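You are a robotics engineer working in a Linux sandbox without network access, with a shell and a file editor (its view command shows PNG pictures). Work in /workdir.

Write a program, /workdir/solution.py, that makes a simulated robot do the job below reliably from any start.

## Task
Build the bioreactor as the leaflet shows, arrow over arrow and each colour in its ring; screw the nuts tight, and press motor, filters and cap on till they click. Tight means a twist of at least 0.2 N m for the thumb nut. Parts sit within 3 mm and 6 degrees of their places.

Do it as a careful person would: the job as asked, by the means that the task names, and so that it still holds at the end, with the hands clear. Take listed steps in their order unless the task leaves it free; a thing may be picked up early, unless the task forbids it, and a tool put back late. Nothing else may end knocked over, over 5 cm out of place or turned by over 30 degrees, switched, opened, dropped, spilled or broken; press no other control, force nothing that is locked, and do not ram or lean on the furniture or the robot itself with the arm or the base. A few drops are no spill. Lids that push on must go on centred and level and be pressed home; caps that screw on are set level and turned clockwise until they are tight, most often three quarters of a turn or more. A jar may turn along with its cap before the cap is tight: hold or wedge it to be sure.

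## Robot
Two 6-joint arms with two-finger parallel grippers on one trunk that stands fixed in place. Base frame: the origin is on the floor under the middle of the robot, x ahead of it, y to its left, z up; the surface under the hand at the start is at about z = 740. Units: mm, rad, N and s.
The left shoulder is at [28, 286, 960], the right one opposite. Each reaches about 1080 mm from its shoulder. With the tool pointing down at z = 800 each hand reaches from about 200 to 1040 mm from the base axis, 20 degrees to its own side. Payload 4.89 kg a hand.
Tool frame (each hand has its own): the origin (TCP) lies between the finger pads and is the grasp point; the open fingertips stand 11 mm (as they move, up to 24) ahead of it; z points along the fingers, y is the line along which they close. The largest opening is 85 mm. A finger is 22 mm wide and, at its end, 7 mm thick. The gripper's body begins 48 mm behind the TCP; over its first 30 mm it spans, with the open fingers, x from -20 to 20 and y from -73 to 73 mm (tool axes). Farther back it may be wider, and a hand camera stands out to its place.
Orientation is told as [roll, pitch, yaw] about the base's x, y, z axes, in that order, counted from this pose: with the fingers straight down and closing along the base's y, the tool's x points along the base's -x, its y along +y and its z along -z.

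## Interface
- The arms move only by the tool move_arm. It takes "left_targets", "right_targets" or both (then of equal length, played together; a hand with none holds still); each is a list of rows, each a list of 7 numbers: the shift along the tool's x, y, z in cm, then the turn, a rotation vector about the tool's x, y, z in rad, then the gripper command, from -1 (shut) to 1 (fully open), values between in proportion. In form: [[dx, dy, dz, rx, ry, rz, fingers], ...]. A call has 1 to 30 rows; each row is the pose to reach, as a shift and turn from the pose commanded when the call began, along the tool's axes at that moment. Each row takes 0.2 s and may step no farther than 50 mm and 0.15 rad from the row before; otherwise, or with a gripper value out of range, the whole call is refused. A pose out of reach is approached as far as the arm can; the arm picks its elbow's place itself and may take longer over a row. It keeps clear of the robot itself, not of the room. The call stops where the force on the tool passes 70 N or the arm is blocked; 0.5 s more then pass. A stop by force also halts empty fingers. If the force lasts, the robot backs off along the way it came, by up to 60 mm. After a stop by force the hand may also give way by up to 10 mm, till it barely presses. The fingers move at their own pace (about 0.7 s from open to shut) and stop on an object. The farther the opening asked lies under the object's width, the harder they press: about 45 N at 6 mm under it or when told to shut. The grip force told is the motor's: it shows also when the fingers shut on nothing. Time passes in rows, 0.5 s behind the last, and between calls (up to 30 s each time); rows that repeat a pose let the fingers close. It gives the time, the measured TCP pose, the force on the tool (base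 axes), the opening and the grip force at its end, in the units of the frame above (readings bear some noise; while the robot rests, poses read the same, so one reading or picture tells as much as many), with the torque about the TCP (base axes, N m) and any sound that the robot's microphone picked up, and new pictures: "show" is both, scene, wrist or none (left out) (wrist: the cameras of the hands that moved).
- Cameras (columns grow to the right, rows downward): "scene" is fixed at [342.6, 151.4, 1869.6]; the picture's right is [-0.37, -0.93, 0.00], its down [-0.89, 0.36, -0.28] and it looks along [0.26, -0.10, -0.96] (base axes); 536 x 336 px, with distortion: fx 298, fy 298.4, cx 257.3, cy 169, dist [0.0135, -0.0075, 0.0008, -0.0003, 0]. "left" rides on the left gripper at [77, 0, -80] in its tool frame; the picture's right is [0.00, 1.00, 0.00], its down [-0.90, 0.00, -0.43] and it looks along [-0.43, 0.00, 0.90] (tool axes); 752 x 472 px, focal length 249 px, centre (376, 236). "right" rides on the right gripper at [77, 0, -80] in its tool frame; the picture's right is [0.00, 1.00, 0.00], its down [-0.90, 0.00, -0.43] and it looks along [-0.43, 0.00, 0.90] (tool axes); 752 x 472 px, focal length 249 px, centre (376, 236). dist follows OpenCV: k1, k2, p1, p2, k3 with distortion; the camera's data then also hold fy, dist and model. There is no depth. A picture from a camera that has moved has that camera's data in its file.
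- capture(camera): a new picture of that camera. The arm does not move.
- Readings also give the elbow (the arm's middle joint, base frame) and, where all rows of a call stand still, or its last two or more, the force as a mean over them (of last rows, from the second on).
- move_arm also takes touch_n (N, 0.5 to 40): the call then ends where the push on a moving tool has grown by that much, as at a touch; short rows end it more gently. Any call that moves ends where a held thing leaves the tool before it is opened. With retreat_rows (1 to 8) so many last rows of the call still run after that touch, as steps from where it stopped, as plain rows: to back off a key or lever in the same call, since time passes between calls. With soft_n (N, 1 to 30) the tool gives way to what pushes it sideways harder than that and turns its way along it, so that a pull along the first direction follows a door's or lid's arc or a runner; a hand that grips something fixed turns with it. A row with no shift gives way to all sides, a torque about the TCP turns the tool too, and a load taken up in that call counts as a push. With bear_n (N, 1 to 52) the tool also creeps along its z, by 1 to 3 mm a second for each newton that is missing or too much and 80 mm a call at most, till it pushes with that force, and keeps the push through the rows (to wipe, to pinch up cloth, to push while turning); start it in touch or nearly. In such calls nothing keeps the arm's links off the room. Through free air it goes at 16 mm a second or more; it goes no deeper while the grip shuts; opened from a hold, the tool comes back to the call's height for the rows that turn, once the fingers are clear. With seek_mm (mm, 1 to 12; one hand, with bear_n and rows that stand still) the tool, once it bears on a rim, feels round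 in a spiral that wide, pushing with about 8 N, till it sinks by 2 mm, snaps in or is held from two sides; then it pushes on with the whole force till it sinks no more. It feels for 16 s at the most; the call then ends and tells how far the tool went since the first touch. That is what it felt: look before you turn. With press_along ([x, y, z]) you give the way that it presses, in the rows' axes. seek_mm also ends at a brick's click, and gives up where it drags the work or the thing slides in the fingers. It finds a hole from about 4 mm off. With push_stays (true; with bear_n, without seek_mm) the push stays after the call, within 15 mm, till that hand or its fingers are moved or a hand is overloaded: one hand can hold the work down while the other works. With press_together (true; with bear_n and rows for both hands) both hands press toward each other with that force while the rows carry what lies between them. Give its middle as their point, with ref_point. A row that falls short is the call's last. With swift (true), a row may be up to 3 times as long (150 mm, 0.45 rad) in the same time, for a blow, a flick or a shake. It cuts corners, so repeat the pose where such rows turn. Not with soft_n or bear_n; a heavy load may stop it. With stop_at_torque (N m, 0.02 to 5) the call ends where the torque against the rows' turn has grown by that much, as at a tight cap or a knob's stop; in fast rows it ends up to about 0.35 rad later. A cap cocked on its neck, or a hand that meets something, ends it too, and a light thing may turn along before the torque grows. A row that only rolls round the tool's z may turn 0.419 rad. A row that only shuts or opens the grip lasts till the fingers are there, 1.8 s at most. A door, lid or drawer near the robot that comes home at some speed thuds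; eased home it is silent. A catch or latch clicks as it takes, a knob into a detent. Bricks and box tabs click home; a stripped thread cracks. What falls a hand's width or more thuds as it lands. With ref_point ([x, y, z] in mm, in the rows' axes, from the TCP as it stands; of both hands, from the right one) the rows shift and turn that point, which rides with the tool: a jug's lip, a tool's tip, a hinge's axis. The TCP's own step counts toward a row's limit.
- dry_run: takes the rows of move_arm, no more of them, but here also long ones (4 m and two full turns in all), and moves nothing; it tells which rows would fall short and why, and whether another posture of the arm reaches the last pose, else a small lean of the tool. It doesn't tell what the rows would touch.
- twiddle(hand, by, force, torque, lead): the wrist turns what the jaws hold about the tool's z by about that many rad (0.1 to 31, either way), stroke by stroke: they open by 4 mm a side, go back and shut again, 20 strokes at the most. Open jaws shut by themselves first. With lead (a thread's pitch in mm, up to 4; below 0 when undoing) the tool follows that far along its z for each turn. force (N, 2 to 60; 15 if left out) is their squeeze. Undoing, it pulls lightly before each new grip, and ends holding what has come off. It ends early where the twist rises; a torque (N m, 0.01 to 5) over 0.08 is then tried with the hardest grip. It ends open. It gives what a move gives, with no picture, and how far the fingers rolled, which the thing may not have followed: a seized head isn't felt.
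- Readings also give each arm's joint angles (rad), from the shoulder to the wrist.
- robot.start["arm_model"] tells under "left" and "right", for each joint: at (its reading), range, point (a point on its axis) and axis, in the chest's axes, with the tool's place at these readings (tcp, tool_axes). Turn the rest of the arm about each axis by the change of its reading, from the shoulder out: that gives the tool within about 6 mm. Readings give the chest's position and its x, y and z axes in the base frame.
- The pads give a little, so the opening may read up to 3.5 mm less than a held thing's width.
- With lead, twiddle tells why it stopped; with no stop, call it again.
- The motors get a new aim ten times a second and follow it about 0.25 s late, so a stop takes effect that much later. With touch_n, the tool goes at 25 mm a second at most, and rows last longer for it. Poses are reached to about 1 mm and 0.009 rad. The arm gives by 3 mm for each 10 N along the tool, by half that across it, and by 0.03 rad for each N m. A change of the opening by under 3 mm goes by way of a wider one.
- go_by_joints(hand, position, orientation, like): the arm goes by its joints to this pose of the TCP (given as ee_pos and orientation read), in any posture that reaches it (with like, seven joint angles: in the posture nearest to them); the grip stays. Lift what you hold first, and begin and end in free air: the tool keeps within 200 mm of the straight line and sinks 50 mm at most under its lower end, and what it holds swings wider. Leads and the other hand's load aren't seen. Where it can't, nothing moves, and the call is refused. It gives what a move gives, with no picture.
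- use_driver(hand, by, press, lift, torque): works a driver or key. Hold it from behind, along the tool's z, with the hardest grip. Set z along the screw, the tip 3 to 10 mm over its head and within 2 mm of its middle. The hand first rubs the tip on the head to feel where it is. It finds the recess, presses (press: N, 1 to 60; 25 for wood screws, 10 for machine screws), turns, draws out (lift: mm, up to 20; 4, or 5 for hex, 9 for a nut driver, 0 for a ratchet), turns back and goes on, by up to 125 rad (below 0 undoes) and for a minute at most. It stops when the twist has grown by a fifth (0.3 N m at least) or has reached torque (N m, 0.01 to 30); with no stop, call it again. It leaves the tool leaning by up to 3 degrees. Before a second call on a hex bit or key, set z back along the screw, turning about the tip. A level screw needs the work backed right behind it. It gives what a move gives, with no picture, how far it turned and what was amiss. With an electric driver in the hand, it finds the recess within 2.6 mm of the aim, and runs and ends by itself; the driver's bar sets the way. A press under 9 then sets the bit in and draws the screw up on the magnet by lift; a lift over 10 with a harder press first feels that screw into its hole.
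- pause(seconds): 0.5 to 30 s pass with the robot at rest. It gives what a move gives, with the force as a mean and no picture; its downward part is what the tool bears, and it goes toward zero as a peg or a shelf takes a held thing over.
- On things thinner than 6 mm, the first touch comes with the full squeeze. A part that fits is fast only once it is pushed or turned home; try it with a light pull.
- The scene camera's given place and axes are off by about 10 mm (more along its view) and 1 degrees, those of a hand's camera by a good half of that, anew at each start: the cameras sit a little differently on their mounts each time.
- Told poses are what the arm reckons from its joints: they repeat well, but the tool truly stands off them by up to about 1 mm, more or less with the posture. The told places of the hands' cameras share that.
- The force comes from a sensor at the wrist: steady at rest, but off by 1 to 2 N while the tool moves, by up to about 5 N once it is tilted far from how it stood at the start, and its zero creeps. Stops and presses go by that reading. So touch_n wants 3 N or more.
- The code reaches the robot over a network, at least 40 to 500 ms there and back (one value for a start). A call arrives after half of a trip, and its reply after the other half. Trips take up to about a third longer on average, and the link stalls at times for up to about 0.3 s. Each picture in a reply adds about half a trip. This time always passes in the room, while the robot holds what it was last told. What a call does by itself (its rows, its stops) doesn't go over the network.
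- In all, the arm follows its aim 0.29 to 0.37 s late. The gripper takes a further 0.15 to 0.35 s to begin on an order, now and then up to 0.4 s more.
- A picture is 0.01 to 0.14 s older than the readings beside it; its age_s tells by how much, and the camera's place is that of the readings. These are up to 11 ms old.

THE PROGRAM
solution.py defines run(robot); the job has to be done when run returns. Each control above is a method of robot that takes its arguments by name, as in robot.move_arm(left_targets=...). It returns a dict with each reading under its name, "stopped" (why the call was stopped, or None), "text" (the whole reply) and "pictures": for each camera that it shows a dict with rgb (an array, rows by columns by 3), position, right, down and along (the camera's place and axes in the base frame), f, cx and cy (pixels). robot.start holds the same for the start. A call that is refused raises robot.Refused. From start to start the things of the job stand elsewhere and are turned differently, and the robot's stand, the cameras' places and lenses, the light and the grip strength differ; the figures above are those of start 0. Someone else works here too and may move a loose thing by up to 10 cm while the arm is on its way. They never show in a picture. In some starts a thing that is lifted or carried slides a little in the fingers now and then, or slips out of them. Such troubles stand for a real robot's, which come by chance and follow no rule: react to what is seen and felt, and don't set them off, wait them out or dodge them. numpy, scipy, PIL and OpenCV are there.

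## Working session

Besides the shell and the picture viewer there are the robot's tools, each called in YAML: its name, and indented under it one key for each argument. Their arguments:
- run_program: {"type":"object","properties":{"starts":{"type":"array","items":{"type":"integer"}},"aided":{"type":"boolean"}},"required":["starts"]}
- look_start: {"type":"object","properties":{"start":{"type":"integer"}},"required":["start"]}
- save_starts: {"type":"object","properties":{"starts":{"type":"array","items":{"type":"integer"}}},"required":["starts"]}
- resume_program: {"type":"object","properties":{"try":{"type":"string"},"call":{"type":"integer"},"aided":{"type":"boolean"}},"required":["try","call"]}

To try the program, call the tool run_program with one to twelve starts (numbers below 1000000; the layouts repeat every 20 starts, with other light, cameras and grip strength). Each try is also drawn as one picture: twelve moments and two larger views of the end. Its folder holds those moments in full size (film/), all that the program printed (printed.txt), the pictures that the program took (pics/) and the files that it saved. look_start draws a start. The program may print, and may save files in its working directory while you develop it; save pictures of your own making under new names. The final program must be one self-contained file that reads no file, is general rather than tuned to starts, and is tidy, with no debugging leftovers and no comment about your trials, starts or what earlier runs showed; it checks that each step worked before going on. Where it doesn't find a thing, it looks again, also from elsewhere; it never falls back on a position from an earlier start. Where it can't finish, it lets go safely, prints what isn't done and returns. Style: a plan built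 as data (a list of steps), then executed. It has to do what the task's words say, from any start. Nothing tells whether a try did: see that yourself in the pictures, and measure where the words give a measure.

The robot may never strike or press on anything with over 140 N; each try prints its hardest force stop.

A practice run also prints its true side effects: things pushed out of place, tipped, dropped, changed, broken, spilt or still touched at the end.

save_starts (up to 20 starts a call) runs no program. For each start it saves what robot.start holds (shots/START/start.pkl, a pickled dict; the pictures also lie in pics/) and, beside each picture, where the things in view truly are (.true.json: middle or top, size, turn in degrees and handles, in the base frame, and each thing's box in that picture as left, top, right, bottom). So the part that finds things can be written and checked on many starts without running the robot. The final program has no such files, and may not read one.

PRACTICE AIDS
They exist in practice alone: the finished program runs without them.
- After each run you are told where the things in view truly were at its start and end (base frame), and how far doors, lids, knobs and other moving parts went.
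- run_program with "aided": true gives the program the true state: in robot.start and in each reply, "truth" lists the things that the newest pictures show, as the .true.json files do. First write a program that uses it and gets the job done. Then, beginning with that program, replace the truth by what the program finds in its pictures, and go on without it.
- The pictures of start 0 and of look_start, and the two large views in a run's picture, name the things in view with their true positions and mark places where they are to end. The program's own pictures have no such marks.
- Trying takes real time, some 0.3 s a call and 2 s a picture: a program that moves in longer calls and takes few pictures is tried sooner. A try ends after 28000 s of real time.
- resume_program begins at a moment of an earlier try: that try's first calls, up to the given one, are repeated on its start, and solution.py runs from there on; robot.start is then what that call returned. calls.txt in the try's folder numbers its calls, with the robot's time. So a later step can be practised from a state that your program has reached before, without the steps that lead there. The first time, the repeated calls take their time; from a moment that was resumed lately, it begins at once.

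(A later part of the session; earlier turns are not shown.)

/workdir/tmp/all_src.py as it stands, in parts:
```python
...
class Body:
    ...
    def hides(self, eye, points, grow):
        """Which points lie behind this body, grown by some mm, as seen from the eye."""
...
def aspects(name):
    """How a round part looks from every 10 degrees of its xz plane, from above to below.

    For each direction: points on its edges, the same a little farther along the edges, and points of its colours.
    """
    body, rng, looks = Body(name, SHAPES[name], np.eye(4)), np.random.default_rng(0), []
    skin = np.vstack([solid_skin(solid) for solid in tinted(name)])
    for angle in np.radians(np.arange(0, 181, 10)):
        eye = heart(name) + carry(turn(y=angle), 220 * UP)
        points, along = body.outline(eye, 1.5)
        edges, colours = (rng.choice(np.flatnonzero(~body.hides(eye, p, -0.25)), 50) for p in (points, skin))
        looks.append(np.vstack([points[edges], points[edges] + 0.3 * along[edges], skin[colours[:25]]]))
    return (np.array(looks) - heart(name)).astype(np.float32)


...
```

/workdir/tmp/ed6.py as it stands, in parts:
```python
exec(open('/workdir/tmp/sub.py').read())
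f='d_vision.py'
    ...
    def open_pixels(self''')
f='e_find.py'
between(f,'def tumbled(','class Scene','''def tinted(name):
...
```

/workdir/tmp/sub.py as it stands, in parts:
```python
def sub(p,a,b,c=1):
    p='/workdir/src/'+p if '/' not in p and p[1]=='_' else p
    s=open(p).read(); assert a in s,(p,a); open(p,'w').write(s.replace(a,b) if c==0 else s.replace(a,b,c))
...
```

```bash
cd /workdir && cat src/h_build.py
```

```text
# ----------------------------------------------------------------------------- building

SURE = 0.45
ATTEMPTS = 6
TIGHT = 0.3
NUT_SINK = 2.0  # how far the fingers hold a nut below where it first stands on its stud
BULKY = ("stand", "rack", "leaflet", "head plate")

# How far a fit may shift and turn a body along each axis.
NEAR = np.array([2, 2, 0.01, 1e-5, 1e-5, 0.02])
CLOSE = np.array([3, 3, 0.01, 1e-5, 1e-5, 0.03])

# How a part may sit in the fingers: as gripped, slid down, or swung as well. For each, by how much it has to fit the
# picture better to be believed, the fit's freedom, and the slides and swings from which the fit begins.
HOLDS = [(0.0, np.array([0.15, 0.3, 0.15, 0.002, 0.002, 0.03]), (0,), (0,)),
         (0.06, np.array([0.15, 0.3, 3, 0.01, 0.002, 0.02]), (0, 3, 6, 9, 12), (0,)),
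         (0.16, np.array([0.15, 0.3, 3, 0.02, 0.1, 0.02]), (0, 3, 6, 9, 12), (0, -0.1, 0.1))]


def note(*words):
    print(*words)


class Builder:
    """Carries out the plan, step by step, and checks each step."""

    def __init__(self, robot):
        self.hands = [Hand(robot, "right"), Hand(robot, "left")]
        self.scene = Scene()
        self.built, self.rests = ["stand"], []
        self.origin = None

    # ---- getting about

    def park(self, hand):
        x, y, z, yaw = PARKING[hand.name]
        if np.linalg.norm(hand.pose[:3, 3] - [x, y, z]) > 100:
            hand.opening = OPEN
            self.go(hand, tool_pose((x, y, z), np.radians(yaw)))

    def travel(self, hand, goal, **options):
        """Brings the hand to a pose by a clear way, with the other hand parked."""
        self.park(next(other for other in self.hands if other is not hand))
        self.go(hand, goal, **options)

    def go(self, hand, goal, **options):
        for _ in range(2):
            obstacles = self.scene.but(hand.load.name) if hand.load else self.scene.but()
            stop = hand.move(*plan_route(hand, goal, obstacles), goal, **options)
            off = inverse(goal) @ hand.pose
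            if stop:
                raise Trouble(f"the {hand.name} arm was stopped on its way: {stop}")
            if np.linalg.norm(off[:3, 3]) < 8 and np.linalg.norm(rotvec(off)) < 0.06:
                return
        raise Trouble(f"the {hand.name} arm fell short")

    # ---- looking

    def tour(self, variant=0):
        """Views of the whole table; each variant sees it from other places."""
        views = []
        for hand in self.hands:
            hand.opening = OPEN
            for x, y, z, yaw in SURVEY[hand.name]:
                goal = tool_pose((x + 35 * variant, y - 40 * hand.side * variant, z), np.radians(yaw - 25 * variant))
                self.travel(hand, within_reach(hand, goal), show="wrist")
                views.append(hand.view())
        return views

    def calibrate(self, views):
        """Finds how both cameras sit on the hands, from the fingers and from things that both of them see."""
        for hand in self.hands:
            prepare_camera([view for view in views if view.camera is hand.camera])
        mosaic = Mosaic(views)
        landmarks = [self.scene.find_standing(name, mosaic) for name in ("stand", "rack", "head plate", "gasket", "blue bottle")]
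        landmarks = [body for trust, body in landmarks if trust > 0.3]
        fit(landmarks, views, landmarks, reaches=(6, 4, 3, 2, 1.5), calibrate=True)

    def survey(self):
        """Finds everything on the table, anew or for the first time; looks again from elsewhere for what is missing."""
        scene, views = self.scene, [hand.view() for hand in self.hands]
        stand = scene.bodies.get("stand")
        for variant in range(3):
            views += self.tour(variant)
            if variant == 0 and stand is None:
                self.calibrate(views)
            elif variant == 0:
                self.confirm(views)
            self.locate([name for name in SHAPES if name not in scene.bodies], views)
            if all(name in scene.bodies for name in SHAPES if name != "strip"):
                break
        if "stand" not in scene.bodies:
            if stand:
                scene.bodies["stand"] = stand
            raise Trouble("the stand is nowhere to be seen")
        if stand:
            self.move_assembly(scene["stand"].pose @ inverse(stand.pose), but="stand")
        else:
            self.rests = [shift(*body.place) for body in scene.but() if body.name in STEPS and abs(body.place[2] - TABLE) < 1]

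    def confirm(self, views):
        """Keeps the loose things that the views show where they were, and forgets the others."""
        scene = self.scene
        for body in scene.but(*self.built[1:]):
            freedom = FREE / 4 if lean(body.pose) > 0.1 else NEAR
            trust, found = scene.best(body.name, [body.pose], views, freedom, slack=np.inf)
            note("confirm", body.name, round(trust, 2), found and (found.place - body.place).round(1))
            del scene.bodies[body.name]
            if trust > SURE:
                scene.add(found, views)

    def locate(self, names, views):
        """Searches the views for these things, wherever and however they lie."""
        scene, plain, masked = self.scene, Mosaic(views), None
        for name in names:
            found = [(0.0, None)]
            if name in STEPS and STEPS[name].base in self.built:
                seats = [raised(self.goal(STEPS[name]), z) for z in np.arange(-6, STEPS[name].entry + 4, 6)[:6]]
                found.append(scene.best(name, seats, views, FREE / 8, enough=1, slack=np.inf))
            if name in RACKED and "rack" in scene.bodies:
                trust, body = scene.best(name, [self.rack_hole(name)], views, NEAR, slack=np.inf)
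                found.append((trust + 0.15, body))
            elif name in BULKY:
                found.append(scene.find_standing(name, plain))
            elif name in MARKS:
                masked = masked or Mosaic(views, [body for body in scene.but(name) if body.name in BULKY])
                found.append(scene.find_standing(name, masked))
            if max(trust for trust, _ in found) < SURE + 0.1 and name in STEPS and name != "vessel":
                found.append(scene.find_fallen(name, plain))
            trust, body = max(found, key=lambda entry: entry[0])
            note("locate", name, [round(t, 2) for t, _ in found[1:]], body and body.place.round(1), body and round(np.degrees(lean(body.pose))))
            if trust > SURE:
                scene.add(body, views)
        if all(name in names and name in scene.bodies for name in ("air filter", "exhaust filter")):
            poses = [scene["air filter"].pose, scene["exhaust filter"].pose]
            poses.sort(key=lambda pose: -colour_support(scene["air filter"].at(pose), views, scene.but("exhaust filter"), ["green"]))
            scene["air filter"].pose, scene["exhaust filter"].pose = poses

    def goal(self, step):
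        return self.scene[step.base].pose @ shift(*step.seat)

    def rack_hole(self, name):
        return self.scene["rack"].pose @ shift(*RACK_HOLES[RACKED[name]], RACK_TOP - seat_depth(name))

    def move_assembly(self, change, but=None):
        for name in self.built:
            if name != but:
                self.scene[name].pose = change @ self.scene[name].pose

    def refit(self, body, view, freedom):
        """The body as a close view shows it, and how far that is to be trusted."""
        body, others = body.at(body.pose), self.scene.but(body.name)
        tilted = lean(body.pose) > 0.1
        views = [view] + (self.scene.witnesses.get(body.name, []) if tilted else [])
        fit([body], views, others, FREE / 4 if tilted else freedom, (5, 3, 2, 1.5))
        trust = edge_support(body, [view], others)[0]
        note("  refit", body.name, round(trust, 2), (body.place - self.scene[body.name].place).round(2), round(heading(body.pose) - heading(self.scene[body.name].pose), 4))
        return body, trust

    def track(self, base, view):
        """Follows the whole assembly as a close view shows it, and then the thing that the next part sits on."""
        scene = self.scene
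        anchor = "head plate" if "head plate" in self.built else "stand"
        body, trust = self.refit(scene[anchor], view, CLOSE)
        if trust < 0.3:
            raise Trouble(f"the {anchor} is not where it was")
        self.move_assembly(body.pose @ inverse(scene[anchor].pose))
        if base != anchor:
            scene.bodies[base] = self.refit(scene[base], view, NEAR / 2)[0]

    # ---- taking a part

    def pick(self, step, way):
        hand, grip, scene = way.hand, step.grip, self.scene
        body = scene[step.part].at(way.pick @ inverse(way.grasp))
        hand.opening = grip.span + PICK_MARGIN
        top = carry(body.pose, part_skin(body.name))[:, 2].max()
        above = top - carry(way.pick, [0, 0, fingertip(grip.width)])[2] + 12
        self.travel(hand, within_reach(hand, raised(way.pick, above + 20)), show="wrist")
        for heights in ((above, 0), (0,)):
            body, trust = self.refit(body, hand.view(), CLOSE)
            if trust < 0.35:
                raise Trouble(f"the {body.name} is not where it was")
            tool = off_table(body.pose @ way.grasp, grip)
            if np.linalg.norm((tool - hand.pose)[:3, 3]) > 1.2:
                if hand.move(*[raised(tool, z) for z in heights], step=5, touch_n=5, show="wrist" if heights[0] else "none"):
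                    raise Trouble(f"the fingers met something at the {body.name}")
        self.origin, held = body.pose, inverse(hand.pose) @ body.pose
        hand.grip(0)
        if abs(hand.width - grip.width) > 4:
            raise Trouble(f"the fingers missed the {body.name}")
        hand.load, hand.load_width = body.at(clamped(held, grip, way.grasp)), hand.width
        hand.move(raised(hand.pose, lift_height(body.name)), step=12)

    # ---- putting it in its place

    def as_held(self, view, body, grip):
        """The pose in which a part between the fingers fits a view best."""
        tool = view.hand.pose
        pivot = tool_pose(carry(tool, [0, 0, fingertip(grip.width) - grip.depth]), np.arctan2(-tool[0, 1], tool[1, 1]))
        others, fits = self.scene.but(body.name), []
        for handicap, freedom, slides, swings in HOLDS:
            for slide, swing in product(slides, swings):
                slid = body.at(pivot @ shift(z=slide) @ turn(y=swing) @ inverse(pivot) @ body.pose)
                loose = [3 * abs(tool[2, 0]) * (handicap > 0), 0, 0, 0, 0, 0]
                fit([slid], [view], others, freedom + loose, (5, 3, 2, 1.5), pivot)
                fits.append((edge_support(slid, [view], others)[0] - handicap, slid.pose))
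        note("  in hand", *[f"| {s:.2f} {(inverse(tool) @ (p - body.pose))[:3, 3].round(1)} {(1000 * rotvec(inverse(tool) @ p @ inverse(body.pose) @ tool)).round()}" for s, p in (fits[0], max(fits[1:6], key=first), max(fits[6:], key=first))])
        return max(fits, key=first)[1]

    def aim(self, hand, step, seat):
        """From a view of the held part over its seat, the tool pose that seats it."""
        view, held = hand.view(), hand.load.at(hand.pose @ hand.load.pose)
        held.pose = self.as_held(view, held, step.grip)
        self.scene.bodies[held.name], hand.load = held, held.at(inverse(hand.pose) @ held.pose)
        self.track(step.base, view)
        return self.scene[step.base].pose @ seat @ inverse(hand.load.pose)

    def lower(self, hand, tool, entry, beyond=5):
        """Lowers the tool until it touches, setting it right again just before the entry; gives its height over the seat."""
        heights = [hand.pose[2, 3] - tool[2, 3]]
        while heights[-1] > -beyond:
            careful = heights[-1] < 8 or entry - 4 < heights[-1] < entry + 8
            heights.append(heights[-1] - (1.2 if careful else 4))
        heights = np.array(heights[1:])
        for leg in np.split(heights, [np.sum(heights > entry + 4), np.sum(heights > entry + 1.5)]):
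            if hand.play([raised(tool, z) for z in leg], touch_n=5):
                break
        note("  lowered", (hand.pose - tool)[:3, 3].round(2), rotvec(hand.pose @ inverse(tool)).round(3))
        return hand.pose[2, 3] - tool[2, 3]

    def insert(self, hand, step, seat):
        """Lowers the held part into its seat; where it lands on a rim, feels for the way in, and looks again."""
        tool = self.scene[step.base].pose @ seat @ inverse(hand.load.pose)
        self.travel(hand, raised(tool, step.entry + 16), show="wrist")
        hand.heard, slack = "", 5 if step.action == "click" else 2.5
        for attempt in range(3):
            tool = self.aim(hand, step, seat)
            hand.move(raised(tool, step.entry + 7), step=5, show="wrist")
            tool = self.aim(hand, step, seat)
            left = self.lower(hand, tool, step.entry)
            if left > slack and not hand.load.round and not hand.clicked:
                hand.wiggle(2.5, 1.3 + 0.5 * attempt, 0.016 + 0.008 * attempt)
                left = self.lower(hand, tool, step.entry)
            elif left > slack and not hand.clicked:
                hand.press(8, seek_mm=3 + attempt)
                left = hand.pose[2, 3] - tool[2, 3]
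                note("  sought", (hand.pose - tool)[:3, 3].round(2))
            if left < slack or hand.clicked:
                return
            hand.move(raised(hand.pose, step.entry + 16 - left), step=8, show="wrist")
        raise Trouble(f"the {step.part} does not go in")

    def click(self, hand, step):
        for force in (8, 14, 20, 26):
            if not hand.clicked:
                hand.press(force, rows=5)
        if not hand.clicked:
            raise Trouble(f"the {step.part} did not click")

    def release(self, hand, grip):
        """Opens the fingers a little, if they hold anything, and lifts them clear."""
        hand.load = None
        if hand.width > hand.opening + 1:
            hand.grip(hand.width + grip.span - grip.width + RELEASE_MARGIN)
        hand.move(within_reach(hand, raised(hand.pose, 55)), step=15, show="wrist")

    def put_down(self, hand, pose):
        """Sets the held part down in a pose on the table or in the rack."""
        name = hand.load.name
        tool, lift = pose @ inverse(hand.load.pose), lift_height(name)
        self.travel(hand, raised(tool, lift))
        if self.lower(hand, tool, lift - 15, beyond=15) > 20 and name in RACKED:
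            hand.press(8, seek_mm=4)
        self.scene[name].pose = hand.pose @ hand.load.pose

    # ---- the nuts

    def approach(self, step):
        """Puts the open fingers around a nut that stands on its stud."""
        others = self.scene.but(step.part)
        way = plan_stance(self.hands, self.goal(step) @ shift(z=-NUT_SINK), step.grip, others)
        if way is None:
            raise Trouble(f"no hand can reach the {step.part}")
        note("stance", step.part, way.hand.name, round(way.cost, 1), "pitch", round(np.degrees(lean(way.grasp @ DOWN))))
        hand, stance = way.hand, inverse(self.scene[step.base].pose) @ way.place
        hand.opening = step.grip.width + STROKE_MARGIN
        self.travel(hand, raised(self.scene[step.base].pose @ stance, 22), show="wrist")
        self.track(step.base, hand.view())
        if hand.move(self.scene[step.base].pose @ stance, step=5, touch_n=5):
            raise Trouble(f"the fingers met something at the {step.part}")
        return way

    def wind(self, way, step, angle, opening, pace, torque, **options):
        """Turns a nut clockwise by an angle, stroke by stroke. Gives how far it went, and whether the torque ended it."""
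        hand, others, wide = way.hand, self.scene.but(step.part), step.grip.width + STROKE_MARGIN
        centre = self.goal(step)[:3, 3] - NUT_SINK * UP
        longest = 1.8 if lean(way.grasp @ DOWN) > 0.05 else 6.0

        def stance(swing=0.0):
            return shift(*centre) @ turn(z=heading(hand.pose @ inverse(way.grasp)) - swing) @ way.grasp

        def room(sense):
            for swing in np.arange(0.1, longest + 0.15, 0.1):
                tool = stance(sense * swing)
                if hand.posture(tool).spare < 6 or hand.gaps(tool, wide, others).min() < 1.5:
                    break
            return swing - 0.1

        turned = 0.0
        while turned < angle - 0.1:
            wanted = min(angle - turned, 29 * pace)
            if room(1) < min(wanted, 2.5):
                if hand.width < wide - 2:
                    hand.grip(wide)
                hand.twist(-min(room(-1), angle - turned - room(1) + 0.2), 0.4, centre, (stance() - hand.pose)[2, 3])
            for _ in range(2):
                if hand.width > wide - 2 and np.linalg.norm((stance() - hand.pose)[:2, 3]) > 1:
                    hand.move(stance())
            if room(1) < 0.2:
                raise Trouble(f"there is no room to turn the {step.part}")
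            if hand.opening != opening:
                hand.grip(opening)
            if abs(hand.width - step.grip.width) > 2 or hand.reading("grip_force") < 2:
                raise Trouble(f"the fingers missed the {step.part}")
            roll, growth = hand.posture(hand.pose).roll, np.clip(torque - hand.reading("torque")[2], 0.1, torque + 0.03)
            stop = hand.twist(min(room(1), wanted), pace, centre, stop_at_torque=float(growth), **options)
            turned += max(roll - hand.posture(hand.pose).roll, 0.1)
            tight = "torque" in (stop or "") or hand.reading("torque")[2] > 0.85 * torque
            if stop or tight:
                return turned, tight
        return turned, False

    def screw(self, step):
        """Starts a nut on its thread and runs it down, lightly held, to just over the plate."""
        way, light = self.approach(step), step.grip.width - 2.8
        turned = self.wind(way, step, 8, light, 0.4, 0.14, bear_n=3)[0]
        turned += self.wind(way, step, 34 - turned, light, 0.4, 0.14)[0]
        note("  run down", turned)
        self.release(way.hand, step.grip)
        self.scene[step.part].pose = self.goal(step) @ shift(z=-step.entry)

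    def draw_up(self, step):
        """Tightens one nut with the hardest grip. Gives how far it turned."""
        way = self.approach(step)
        turned, tight = self.wind(way, step, 50, 0, 0.12, TIGHT, bear_n=3)
        note("  tightened", step.part, turned, tight)
        self.release(way.hand, step.grip)
        if not tight:
            raise Trouble(f"the {step.part} does not get tight")
        return turned

    def tighten(self):
        """Draws the nuts up in turn, until none of them gives much any more."""
        firm = 0
        for name in 4 * NUTS[::-1]:
            firm = firm + 1 if self.draw_up(STEPS[name]) < 0.6 else 1
            if firm == len(NUTS):
                return

    # ---- the steps

    def seated(self, step):
        """Whether a part that needs no click lies in its place already."""
        offset = inverse(self.goal(step)) @ self.scene[step.part].pose
        keyed = self.scene[step.part].round or abs(heading(offset)) < 0.1
        return step.action != "click" and keyed and lean(offset) < 0.1 and np.hypot(*offset[:2, 3]) < 2.5 and offset[2, 3] < 2.5

    def relay(self, step):
        """Sets a part that lies badly down in a handier way."""
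        scene, others = self.scene, self.scene.but(step.part)
        rests = [rest for rest in self.rests if min(other.gap(rest[None, :3, 3] + 10 * UP)[0] for other in others) > 40]
        rests.sort(key=lambda rest: np.linalg.norm(rest[:3, 3] - scene[step.part].place))
        if step.part in RACKED and lean(scene[step.part].pose) < np.radians(110):
            rests = [self.rack_hole(step.part)]
        relay, way = plan_relay(self.hands, scene[step.part], self.goal(step), step, rests[:5], others)
        note("relay", step.part, way.hand.name, round(way.cost, 1), "pitch", round(np.degrees(lean(way.grasp @ DOWN))))
        self.pick(relay, way)
        self.put_down(way.hand, way.place @ inverse(way.grasp))
        self.release(way.hand, relay.grip)

    def check(self, step, seat, view):
        """Makes sure, in a view from just above, that the part has stayed in its seat."""
        scene = self.scene
        self.track(step.base, view)
        scene[step.part].pose = scene[step.base].pose @ seat
        body, trust = self.refit(scene[step.part], view, NEAR)
        if trust < 0.3 or np.linalg.norm(body.place - scene[step.part].place) > 3.5:
            raise Trouble(f"the {step.part} is not in its place")
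        scene.bodies[step.part] = body

    def mount(self, step):
        scene = self.scene
        way = plan_transfer(self.hands, scene[step.part], self.goal(step), step, scene.but(step.part))
        if way is None:
            self.relay(step)
            raise Trouble(f"the {step.part} had to be set down first")
        note("step", step.part, way.hand.name, round(way.cost, 1), "pitch", round(np.degrees(lean(way.grasp @ DOWN))))
        seat = inverse(scene[step.base].pose) @ way.place @ inverse(way.grasp)
        self.pick(step, way)
        self.insert(way.hand, step, seat)
        if step.action == "click":
            self.click(way.hand, step)
        self.release(way.hand, step.grip)
        scene[step.part].pose = scene[step.base].pose @ seat
        if step.action != "click":
            self.check(step, seat, way.hand.view())

    def do(self, step):
        if step.action == "tighten":
            return self.tighten()
        if step.action == "screw":
            return self.screw(step)
        if step.part not in self.scene.bodies:
            raise Trouble(f"the {step.part} is nowhere to be seen")
        if not self.seated(step):
            self.mount(step)
        self.built.append(step.part)

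    def let_go(self, hand, grip):
        """Puts what the hand still holds back where it was taken, or else straight down, and lifts the hand clear."""
        try:
            if hand.load:
                self.put_down(hand, self.origin)
        except Trouble as trouble:
            print("While letting go:", trouble)
            if hand.load:
                height = carry(hand.pose @ hand.load.pose, part_skin(hand.load.name))[:, 2].min() - TABLE
                hand.load = None
                hand.move(raised(hand.pose, -height), step=4, touch_n=5)
        if hand.pose[2, 3] < TABLE + 280 or hand.opening == 0:
            self.release(hand, grip)

    def attempt(self, step):
        """Does a step; after any trouble lets go, looks at everything anew and tries again."""
        for attempt in range(ATTEMPTS):
            try:
                if attempt or not self.scene.bodies:
                    self.survey()
                self.do(step)
                return True
            except Trouble as trouble:
                print(f"{step.part}: {trouble}")
                for hand in self.hands:
                    self.let_go(hand, step.grip)
                if step.part not in self.built:
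                    self.scene.bodies.pop(step.part, None)
        return False


def run(robot):
    builder, steps = Builder(robot), list(PLAN)
    try:
        while steps and builder.attempt(steps[0]):
            steps.pop(0)
        for hand in builder.hands:
            builder.park(hand)
    except Trouble as trouble:
        print(trouble)
    print("Not done: " + ", ".join(f"{step.action} {step.part}" for step in steps) if steps else "The bioreactor is built.")
```

```bash
cd /workdir && cat mk.py devlog.py dev.py tmp/g1.py; ls; ls runs 2>/dev/null | tail -50
```

```text
"""mk.py [until[N]=PART] [skip[N]=a,b] [drop[N]=a@0.3,b] [wall=S] [resume=RUN:CALL] [extra=file]  -> development solution.py"""
import sys,glob,pickle,base64,numpy as np
a=dict(x.split('=',1) for x in sys.argv[1:])
s=''.join(open(f).read() for f in sorted(glob.glob('/workdir/src/*.py')))
state=None; n0=0
if 'resume' in a:
    run,n=a['resume'].split(':'); n0=int(n)
    st=pickle.load(open(f'/workdir/runs/{run}/state_{int(a.get("state",n0)):04d}.pkl','rb'))
    s0=pickle.load(open('/workdir/shots/0/start.pkl','rb'))
    def plain(x):
        if isinstance(x,np.ndarray): return x.tolist()
        if isinstance(x,dict): return {k:plain(v) for k,v in x.items()}
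        if isinstance(x,(list,tuple)): return [plain(v) for v in x]
        return x
    st['start']={'arm_model':s0['arm_model'],'chest position':s0['chest position'],'pictures':{c:{k:v for k,v in p.items() if k!='rgb'} for c,p in s0['pictures'].items()}}
    state=base64.b64encode(pickle.dumps(plain(st))).decode()
key=lambda n: tuple(round(v) for v in pickle.load(open(f'/workdir/shots/{n}/start.pkl','rb'))['left_ee_pos'][:2]) if n else None
tab=lambda w,f: {key(k[len(w):]):f(v) for k,v in a.items() if k.startswith(w)}
s+=f"\n_SKIP={tab('skip',lambda v:v.split(','))}\n_DROP={tab('drop',lambda v:v.split(','))}\n_UNTILS={tab('until',str)}\n_WALL={int(a.get('wall',4500))}\n"
if 'extra' in a: s+='\n'+open(a['extra']).read()
s+=f"\n_STATE={state!r}\n_N0={n0}\n_UNTIL={a.get('until')!r}\n_RESURVEY={'resurvey' in a or (state is not None and st['part']=='survey')}\n"+open('/workdir/devlog.py').read()
open('/workdir/solution.py','w').write(s)
compile(s,'solution.py','exec')
# ---- development wrapper (not part of the final program)
import pickle as _pk, base64 as _b64, traceback as _tb, time as _time
class _Log:
    def __init__(s,r):
        s._r=r; s.start=r.start; s.Refused=r.Refused; s.n=_N0; s.f=open('calls.log','w'); s.p=open('replies.pkl','wb'); s.keep(None,None,r.start)
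    def keep(s,name,k,o):
        o=dict(o); o['pictures']={c:{**p,'rgb':cv2.imencode('.png',p['rgb'])[1]} for c,p in (o.get('pictures') or {}).items()}
        _pk.dump((s.n,name,k,o),s.p); s.p.flush()
    def __getattr__(s,name):
        fn=getattr(s._r,name)
        def call(**k):
            if _time.time()-_T0>_WALL: note('WATCHDOG'); raise SystemError('wall')
            o=fn(**k); s.n+=1; s.keep(name,k,o)
            h=k.get('hand') or k.get('camera') or ('left' if 'left_targets' in k else 'right')
            opt=' '.join(f'{a}={np.round(b,2) if isinstance(b,(list,float)) else b}' for a,b in k.items() if not a.endswith('_targets') and b!='none')
            rows=k.get(h+'_targets')
            line=f"#{s.n} {name if name!='move_arm' else ''}{h[0]} {opt}"
            if rows: line+=f" n={len(rows)} {[round(v,2) for v in rows[-1]]}".replace(', ',',').replace('-0.0,','0,').replace('0.0,','0,')
            if h+'_ee_pos' in o:
                line+=f" -> t={o['time']} p={o[h+'_ee_pos']} o={o[h+'_orientation']} F={o[h+'_force']} T={o[h+'_torque']} w={o[h+'_gripper_width']} g={o[h+'_grip_force']}".replace(', ',',')
                ex=[l for l in o['text'].split('\n') if l and not l.startswith(('left_','right_','time','chest','left joints','right joints','pictures','stopped'))]
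                if o['stopped']: line+=f" STOP={o['stopped'].split(';')[0]}"
                if ex: line+=f" {ex}"
            s.f.write(line+'\n'); s.f.flush()
            return o
        return call
def print(*a): note('PRINT',*a); __builtins__['print'](*a) if isinstance(__builtins__,dict) else __builtins__.print(*a)
def note(*a):
    _LOG.f.write('   >> '+' '.join(str(x) for x in a)+'\n'); _LOG.f.flush()
def _save(self,part):
    st=dict(n=_LOG.n,part=part,poses={k:b.pose for k,b in self.scene.bodies.items()},built=list(self.built),rests=list(self.rests),cams={h.name:(h.camera.mount,h.camera.grey,h.opening) for h in self.hands})
    _pk.dump(st,open(f'state_{_LOG.n:04d}.pkl','wb')); note('STATE',_LOG.n,part,'cpu',round(_time.process_time()),'wall',round(_time.time()-_T0))
_survey=Builder.survey
def _survey2(self):
    if self.scene.bodies: _save(self,'survey')
    return _survey(self)
Builder.survey=_survey2
_do=Builder.do
def _do2(self,step):
    if any(w in step.part or w==step.action for w in _SKIP.get(_KEY,_SKIP.get(None,()))): return
    if step.part in self.built and step.action!='screw': return
    _save(self,step.part)
    if step.part==_UNTIL or step.part==_UNTILS.get(_KEY): raise SystemError('until')
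    return _do(self,step)
Builder.do=_do2
_insert=Builder.insert
_DROPPED=set()
def _insert2(self,hand,step,seat):
    for w in _DROP.get(_KEY,_DROP.get(None,())):
        w,_,share=w.partition('@')
        if w in step.part and step.part not in _DROPPED:
            _DROPPED.add(step.part)
            tool=raised(self.scene[step.base].pose@seat@inverse(hand.load.pose),step.entry+16)
            self.park(next(o for o in self.hands if o is not hand))
            poses=hand.path([*plan_route(hand,tool,self.scene.but(step.part)),tool],45)
            k=max(1,int(len(poses)*float(share or 0.3))); note('DEV DROP',step.part,k,len(poses))
            hand.play(poses[:k]); hand.load=None; hand.grip(hand.width+14); hand.grip(0)
            raise Trouble(f'the {step.part} was dropped for practice')
    return _insert(self,hand,step,seat)
Builder.insert=_insert2
_init=Builder.__init__
def _init2(self,robot):
    if _STATE:
        st=_pk.loads(_b64.b64decode(_STATE)); robot.start={**st['start'],**{k:v for k,v in robot.start.items() if k!='pictures'},'pictures':st['start']['pictures']}
    _init(self,robot); globals()['_B']=self
    if _STATE:
        self.scene.bodies={k:Body(k,SHAPES[k],np.array(p)) for k,p in st['poses'].items()}; self.built=st['built']; self.rests=[np.array(p) for p in st['rests']]
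        for h in self.hands:
            m,g,h.opening=st['cams'][h.name]; h.camera.mount=np.array(m); h.camera.grey=np.array(g,np.float32); h.reply={**h.reply,'pictures':{}}
        if _RESURVEY: self.survey()
Builder.__init__=_init2
_run=run
def run(robot):
    global _LOG,_T0,_KEY
    _KEY=tuple(round(v) for v in robot.start['left_ee_pos'][:2])
    _T0=_time.time()
    np.set_printoptions(precision=3,suppress=True,linewidth=170)
    _LOG=_Log(robot)
    try: _run(_LOG)
    except SystemError: pass
    except Exception: note(_tb.format_exc()); print(_tb.format_exc()[-600:])
    note('END wall',round(_time.time()-_T0))
import glob,sys,pickle,os
sys.path.insert(0,'/workdir')
import tools as TL
_src=''.join(open(f).read() for f in sorted(glob.glob('/workdir/src/*.py')))
open('/workdir/tmp/all_src.py','w').write(_src)
exec(compile(_src,'/workdir/tmp/all_src.py','exec'))
np.set_printoptions(precision=2,suppress=True,linewidth=170)
MOUNT=np.eye(4); MOUNT[:3,3]=[77,0,-80]
_a=np.arcsin(0.43); MOUNT[:3,:3]=np.array([[0,1,0],[-np.cos(_a),0,-np.sin(_a)],[-np.sin(_a),0,np.cos(_a)]]).T
def hand_pose(o,h):
    T=shift(*o[h+'_ee_pos']); T[:3,:3]=Rotation.from_euler('xyz',o[h+'_orientation']).as_matrix()@np.diag([-1.,1,-1]); return T
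def mk(p,cam,o,h): return View(p,cam,gripper(o[h+'_gripper_width'],hand_pose(o,h)))
def dm(c):
    T=inverse(MOUNT)@c.mount; return np.r_[T[:3,3],1000*rotvec(T)]
def draw(v,bodies,others=(),s=3,box=None,pad=15):
    E=[visible_edges(b,v,others)[1] for b in bodies]
    U=np.vstack(E)
    if box is None:
        if not len(U): return np.zeros((50,50,3),np.uint8)
        lo=np.maximum(U.min(0)-pad,0).astype(int); hi=(U.max(0)+pad).astype(int); box=(*lo,*hi)
    im=v.rgb[box[1]:box[3],box[0]:box[2],::-1]
    if s<0: s=-s/max(im.shape[:2])
    im=cv2.resize((255*(im/255.)**0.8).astype(np.uint8),None,fx=s,fy=s,interpolation=cv2.INTER_CUBIC)
    for u in U:
        q=(u-box[:2]+0.5)*s-0.5; cv2.circle(im,(int(round(q[0])),int(round(q[1]))),1,(255,255,0),-1)
    return im
def show(b): return f"{b.name}: {b.place} yaw {np.degrees(heading(b.pose)):.2f} lean {np.degrees(lean(b.pose)):.2f}"
def replies(run):
    out=[]
    with open(f'/workdir/runs/{run}/replies.pkl','rb') as f:
        while True:
            try: n,name,k,o=pickle.load(f)
            except EOFError: break
            for p in o['pictures'].values(): p['rgb']=cv2.imdecode(p['rgb'],1)
            out.append((n,name,k,o))
    return out
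class Replay:
    """Fake robot that plays back a run's replies."""
    Refused=ValueError
    def __init__(s,run):
        s.R=replies(run); s.start=s.R[0][3]; s.i=0
    def __getattr__(s,name):
        def call(**k):
            s.i+=1; return s.R[s.i][3]
        return call
def state(run,n):
    st=pickle.load(open(f'/workdir/runs/{run}/state_{n:04d}.pkl','rb'))
    S=Scene(); S.bodies={k:Body(k,SHAPES[k],np.array(p)) for k,p in st['poses'].items()}
    class C: pass
    cams={}
    for h,(m,g,_) in st['cams'].items():
        c=C(); c.mount=m; c.grey=g; cams[h]=c
    return S,cams
def viewof(R,n,cams):
    o=[r for r in R if r[0]==n][0][3]; h=[c for c in o['pictures'] if c!='scene'][0]
    return mk(o['pictures'][h],cams[h],o,h)
def poseof(R,n,h): return hand_pose([r for r in R if r[0]==n][0][3],h)
exec(open('/workdir/tmp/sh.py').read())
import time
CASES=[('015_start4',49,'stirrer',50,62),('015_start12',146,'air filter',147,159),('015_start12',39,'air filter',1,13),('014_start10',320,'temperature probe',321,333),('015_start16',13,'cap',1,13),('015_start11',41,'stirrer',42,54),('015_start4',13,'stirrer',1,13)]
ims=[]
for run,n,name,a,b in CASES:
    S,cams=state(run,n); S.bodies.pop(name,None); V=list(allviews(run,cams,a,b).values())
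    t=time.time(); M=Mosaic(V); seeds=S.seeds(name,M); print(run,name,len(V),'seeds %.1f s'%(time.time()-t))
    res=[]
    for s in seeds:
        t=time.time(); tr,body=S.find_fallen(name,s,V); print('   ',s,round(tr,2),body and show(body),'%.1f s'%(time.time()-t)); res.append((tr,body))
    tr,body=max(res,key=first)
    if body: ims+=[draw(v,[body],S.but(name),s=-300) for v in nearest_views(body.middle,V,3,S.but(name))]
TL.mont(ims,6,'tmp/a.png')
dev.py
devlog.py
ex.py
lg
lib0.py
mk.py
pics
runs
shots
solution.py
src
start0
tmp
tools.py
002_start1
003_start0
004_start0
005_start0
006_start0
006_start1
006_start2
006_start3
006_start4
006_start5
006_start6
006_start7
006_start8
006_start9
007_start0
008_start0
009_start0
010_start0
011_start0
012_start0
013_start1
013_start2
013_start5
014_start0
014_start10
014_start3
014_start4
015_start11
015_start12
015_start16
015_start4
```

```bash
cd /workdir && cat tmp/sub.py tmp/sh.py | head -60 && python3 - <<'E'
exec(open('/workdir/tmp/sub.py').read())
sub('e_find',"""        edges, colours = (rng.choice(np.flatnonzero(~body.hides(eye, p, -0.25)), 50) for p in (points, skin))
""","""        odds = [1e-6 + ~body.hides(eye, p, -0.25) for p in (points, skin)]
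        edges, colours = (rng.choice(len(p), 50, p=p / p.sum()) for p in odds)
""")
E
sed -i "s/('015_start4',13,'stirrer',1,13)\]/('015_start4',13,'stirrer',1,13),('014_start3',239,'oxygen probe',240,252)]/" tmp/g1.py; time python3 tmp/g1.py
```

```text
def sub(p,a,b,c=1):
    p='/workdir/src/'+p if '/' not in p and p[1]=='_' else p
    s=open(p).read(); assert a in s,(p,a); open(p,'w').write(s.replace(a,b) if c==0 else s.replace(a,b,c))
def between(p,a,b,new):
    p='/workdir/src/'+p
    s=open(p).read(); i=s.index(a); j=s.index(b,i) if b else len(s); open(p,'w').write(s[:i]+new+s[j:])
"""shape fitting helpers"""
exec(open('/workdir/dev.py').read())
from scipy.optimize import minimize
def allviews(run,cams,a=0,b=10**6):
    out={}
    for n,name,k,o in replies(run):
        if a<=n<=b:
            for h,p in o['pictures'].items():
                if h!='scene' and n>0: out[n]=mk(p,cams[h],o,h)
    return out
def score(body,views,others):
    s=0;c=0
    for v in views:
        own,uv,normal=visible_edges(body,v,others)
        if len(own)>5:
            k=contrast(v,uv,normal,np.array([-0.5,0.,0.5])).mean(1)
            s+=np.sqrt(k).mean(); c+=1
    return s/max(c,1)
def shapefit(name,make,p0,pose,views,others,steps=(0.8,0.4,0.2,0.1),free=(0,1)):
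    p=np.r_[p0,0,0,0].astype(float); n=len(p0)
    f=lambda p: score(Body(name,make(*p[:n]),shift(*p[n:])@pose),views,others)
    best=f(p)
    for st in steps:
        for it in range(6):
            imp=False
            for k in list(range(n))+[n+j for j in free]:
                for d in (st,-st):
                    q=p.copy(); q[k]+=d; s=f(q)
                    if s>best+1e-5: best,p,imp=s,q,True; break
            if not imp: break
    return p,best,Body(name,make(*p[:n]),shift(*p[n:])@pose)
def sheet(b,views,others,out='tmp/a.png',size=330,cols=4):
    ims=[]
    for v in views:
        U=visible_edges(b,v,others)[1]
        if len(U)<5: continue
        ims.append(draw(v,[b],others,s=-size,pad=10))
    TL.mont(ims,cols,out)
015_start4 stirrer 11 seeds 0.8 sTraceback (most recent call last):
  File "<stdin>", line 2, in <module>
  File "<string>", line 3, in sub
FileNotFoundError: [Errno 2] No such file or directory: '/workdir/src/e_find'
Traceback (most recent call last):
  File "/workdir/tmp/g1.py", line 10, in <module>
    t=time.time(); tr,body=S.find_fallen(name,s,V); print('   ',s,round(tr,2),body and show(body),'%.1f s'%(time.time()-t)); res.append((tr,body))
                           ~~~~~~~~~~~~~^^^^^^^^^^
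  File "/workdir/tmp/all_src.py", line 760, in find_fallen
    return self.best(name, tumbled(name, seed, near), near, FREE / 2, enough=1) if len(near) > 1 else (0.0, None)
                           ~~~~~~~^^^^^^^^^^^^^^^^^^
  File "/workdir/tmp/all_src.py", line 677, in tumbled
    places, length = np.tile(seed, (n, 1)), np.ptp(aspects(name)[..., 2])
                                                   ~~~~~~~^^^^^^
  File "/workdir/tmp/all_src.py", line 655, in aspects
    edges, colours = (rng.choice(np.flatnonzero(~body.hides(eye, p, -0.25)), 50) for p in (points, skin))
    ^^^^^^^^^^^^^^
  File "/workdir/tmp/all_src.py", line 655, in <genexpr>
    edges, colours = (rng.choice(np.flatnonzero(~body.hides(eye, p, -0.25)), 50) for p in (points, skin))
                      ~~~~~~~~~~^^^^^^^^^^^^^^^^^^^^^^^^^^^^^^^^^^^^^^^^^^^^^^^^
  File "numpy/random/_generator.pyx", line 869, in numpy.random._generator.Generator.choice
ValueError: a cannot be empty unless no samples are taken

real	0m3.426s
user	0m3.390s
sys	0m0.312s
```

```bash
cd /workdir && python3 - <<'E'
exec(open('/workdir/tmp/sub.py').read())
sub('e_find.py',"""        edges, colours = (rng.choice(np.flatnonzero(~body.hides(eye, p, -0.25)), 50) for p in (points, skin))
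""","""        odds = [1e-6 + ~body.hides(eye, p, -0.25) for p in (points, skin)]
        edges, colours = (rng.choice(len(p), 50, p=p / p.sum()) for p in odds)
""")
E
time python3 tmp/g1.py
```

```text
015_start4 stirrer 11 seeds 0.6 s
    [ 660.  -152.5  772. ] 0.63 stirrer: [ 759.1  -149.09  753.28] yaw -177.44 lean 80.84 0.7 s
    [ 982.5 -660.   790. ] 0.0 None 0.0 s
    [ 990.  -532.5  855. ] 0.32 stirrer: [ 979.23 -430.21  811.8 ] yaw -87.38 lean 72.74 0.3 s
    [1017.5 -545.   830. ] 0.2 stirrer: [1014.83 -438.53  784.8 ] yaw -89.32 lean 72.90 0.4 s
    [517.5 545.  855. ] 0.12 stirrer: [615.21 510.59 892.5 ] yaw -25.58 lean 107.89 0.3 s
015_start12 air filter 12 seeds 0.9 s
    [652.5  22.5 900. ] 0.5 air filter: [667.01  27.42 906.29] yaw -2.14 lean 129.49 0.4 s
    [1137.5 -552.5  748. ] 0.32 air filter: [1140.41 -548.92  761.15] yaw -0.71 lean 143.37 0.3 s
    [1017.5  205.   900. ] 0.0 None 0.0 s
    [1045.  205.  875.] 0.0 None 0.0 s
    [1137.5 -167.5  748. ] 0.18 air filter: [1149.31 -153.76  755.19] yaw 43.32 lean 102.43 0.3 s
015_start12 air filter 11 seeds 0.8 s
    [655.   22.5 900. ] 0.38 air filter: [634.17  19.9  882.17] yaw 1.27 lean 47.26 0.3 s
    [697.5 -27.5 900. ] 0.0 None 0.0 s
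    [1137.5 -167.5  748. ] 0.0 None 0.3 s
    [1137.5 -455.   748. ] 0.42 air filter: [1144.02 -451.26  758.11] yaw 4.65 lean 140.28 0.3 s
    [1137.5 -280.   748. ] 0.28 air filter: [1143.54 -293.23  758.83] yaw -16.03 lean 138.23 0.3 s
014_start10 temperature probe 12 seeds 0.6 s
    [ 867.5 -380.   855. ] 0.69 temperature probe: [ 803.81 -457.91  851.96] yaw 52.62 lean 87.20 0.7 s
    [810. 145. 900.] 0.36 temperature probe: [831.29 127.22 828.05] yaw 136.82 lean 21.03 0.8 s
    [817.5  32.5 875. ] 0.64 temperature probe: [806.49  92.94 945.7 ] yaw 103.49 lean 140.32 0.4 s
    [ 875. -390.  900.] 0.3 temperature probe: [ 838.6  -448.21  955.59] yaw -115.84 lean 136.34 0.4 s
    [815. 130. 855.] 0.0 None 0.4 s
015_start16 cap 11 seeds 0.4 s
    [ 607.5 -155.   748. ] 0.67 cap: [ 605.84 -155.14  761.35] yaw -51.42 lean 176.01 0.5 s
    [810. 235. 758.] 0.55 cap: [820.55 238.42 739.77] yaw -178.36 lean 33.24 0.5 s
    [660. -25. 875.] 0.37 cap: [660.85 -25.43 870.66] yaw 59.15 lean 52.90 0.3 s
    [797.5 240.  875. ] 0.3 cap: [796.95 239.93 883.02] yaw -165.71 lean 174.17 0.4 s
    [667.5   2.5 900. ] 0.0 None 0.0 s
015_start11 stirrer 11 seeds 0.8 s
    [ 670. -180.  855.] 0.75 stirrer: [ 669.99 -181.58  751.31] yaw -87.08 lean 1.09 1.1 s
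    [695.  -82.5 900. ] 0.32 stirrer: [716.18 -29.03 980.61] yaw 72.58 lean 138.40 0.7 s
    [380.  -72.5 900. ] 0.07 stirrer: [293.23 -36.18 841.57] yaw -16.93 lean 57.44 0.6 s
    [990.  527.5 855. ] 0.0 None 0.0 s
    [952.5 482.5 900. ] 0.0 None 0.0 s
015_start4 stirrer 11 seeds 0.5 s
    [ 667.5 -152.5  772. ] 0.54 stirrer: [ 761.23 -155.66  766.4 ] yaw 179.07 lean 87.74 0.6 s
    [ 982.5 -660.   790. ] 0.0 None 0.0 s
    [377.5 -82.5 900. ] 0.07 stirrer: [420.57 -10.85 907.06] yaw 56.30 lean 92.90 0.3 s
    [ 987.5 -532.5  855. ] 0.27 stirrer: [ 903.41 -519.27  916.3 ] yaw 165.26 lean 131.17 0.4 s
    [1100.   697.5  855. ] 0.0 None 0.0 s
014_start3 oxygen probe 12 seeds 0.6 s
    [ 870.  -392.5  855. ] 0.58 oxygen probe: [ 805.1  -334.18  863.5 ] yaw 138.66 lean 95.22 0.6 s
    [ 625. -335.  900.] 0.31 oxygen probe: [ 659.12 -396.9   835.65] yaw 123.50 lean 49.02 0.5 s
    [ 655. -400.  900.] 0.19 oxygen probe: [ 679.73 -412.16  986.39] yaw -23.81 lean 160.86 0.5 s
    [ 575. -410.  900.] 0.17 oxygen probe: [ 560.85 -445.67  817.09] yaw 68.70 lean 24.30 0.4 s
    [ 642.5 -395.   855. ] 0.18 oxygen probe: [ 669.73 -406.81  945.76] yaw -23.41 lean 159.87 0.5 s
real	0m30.000s
user	0m30.228s
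sys	0m0.971s
```

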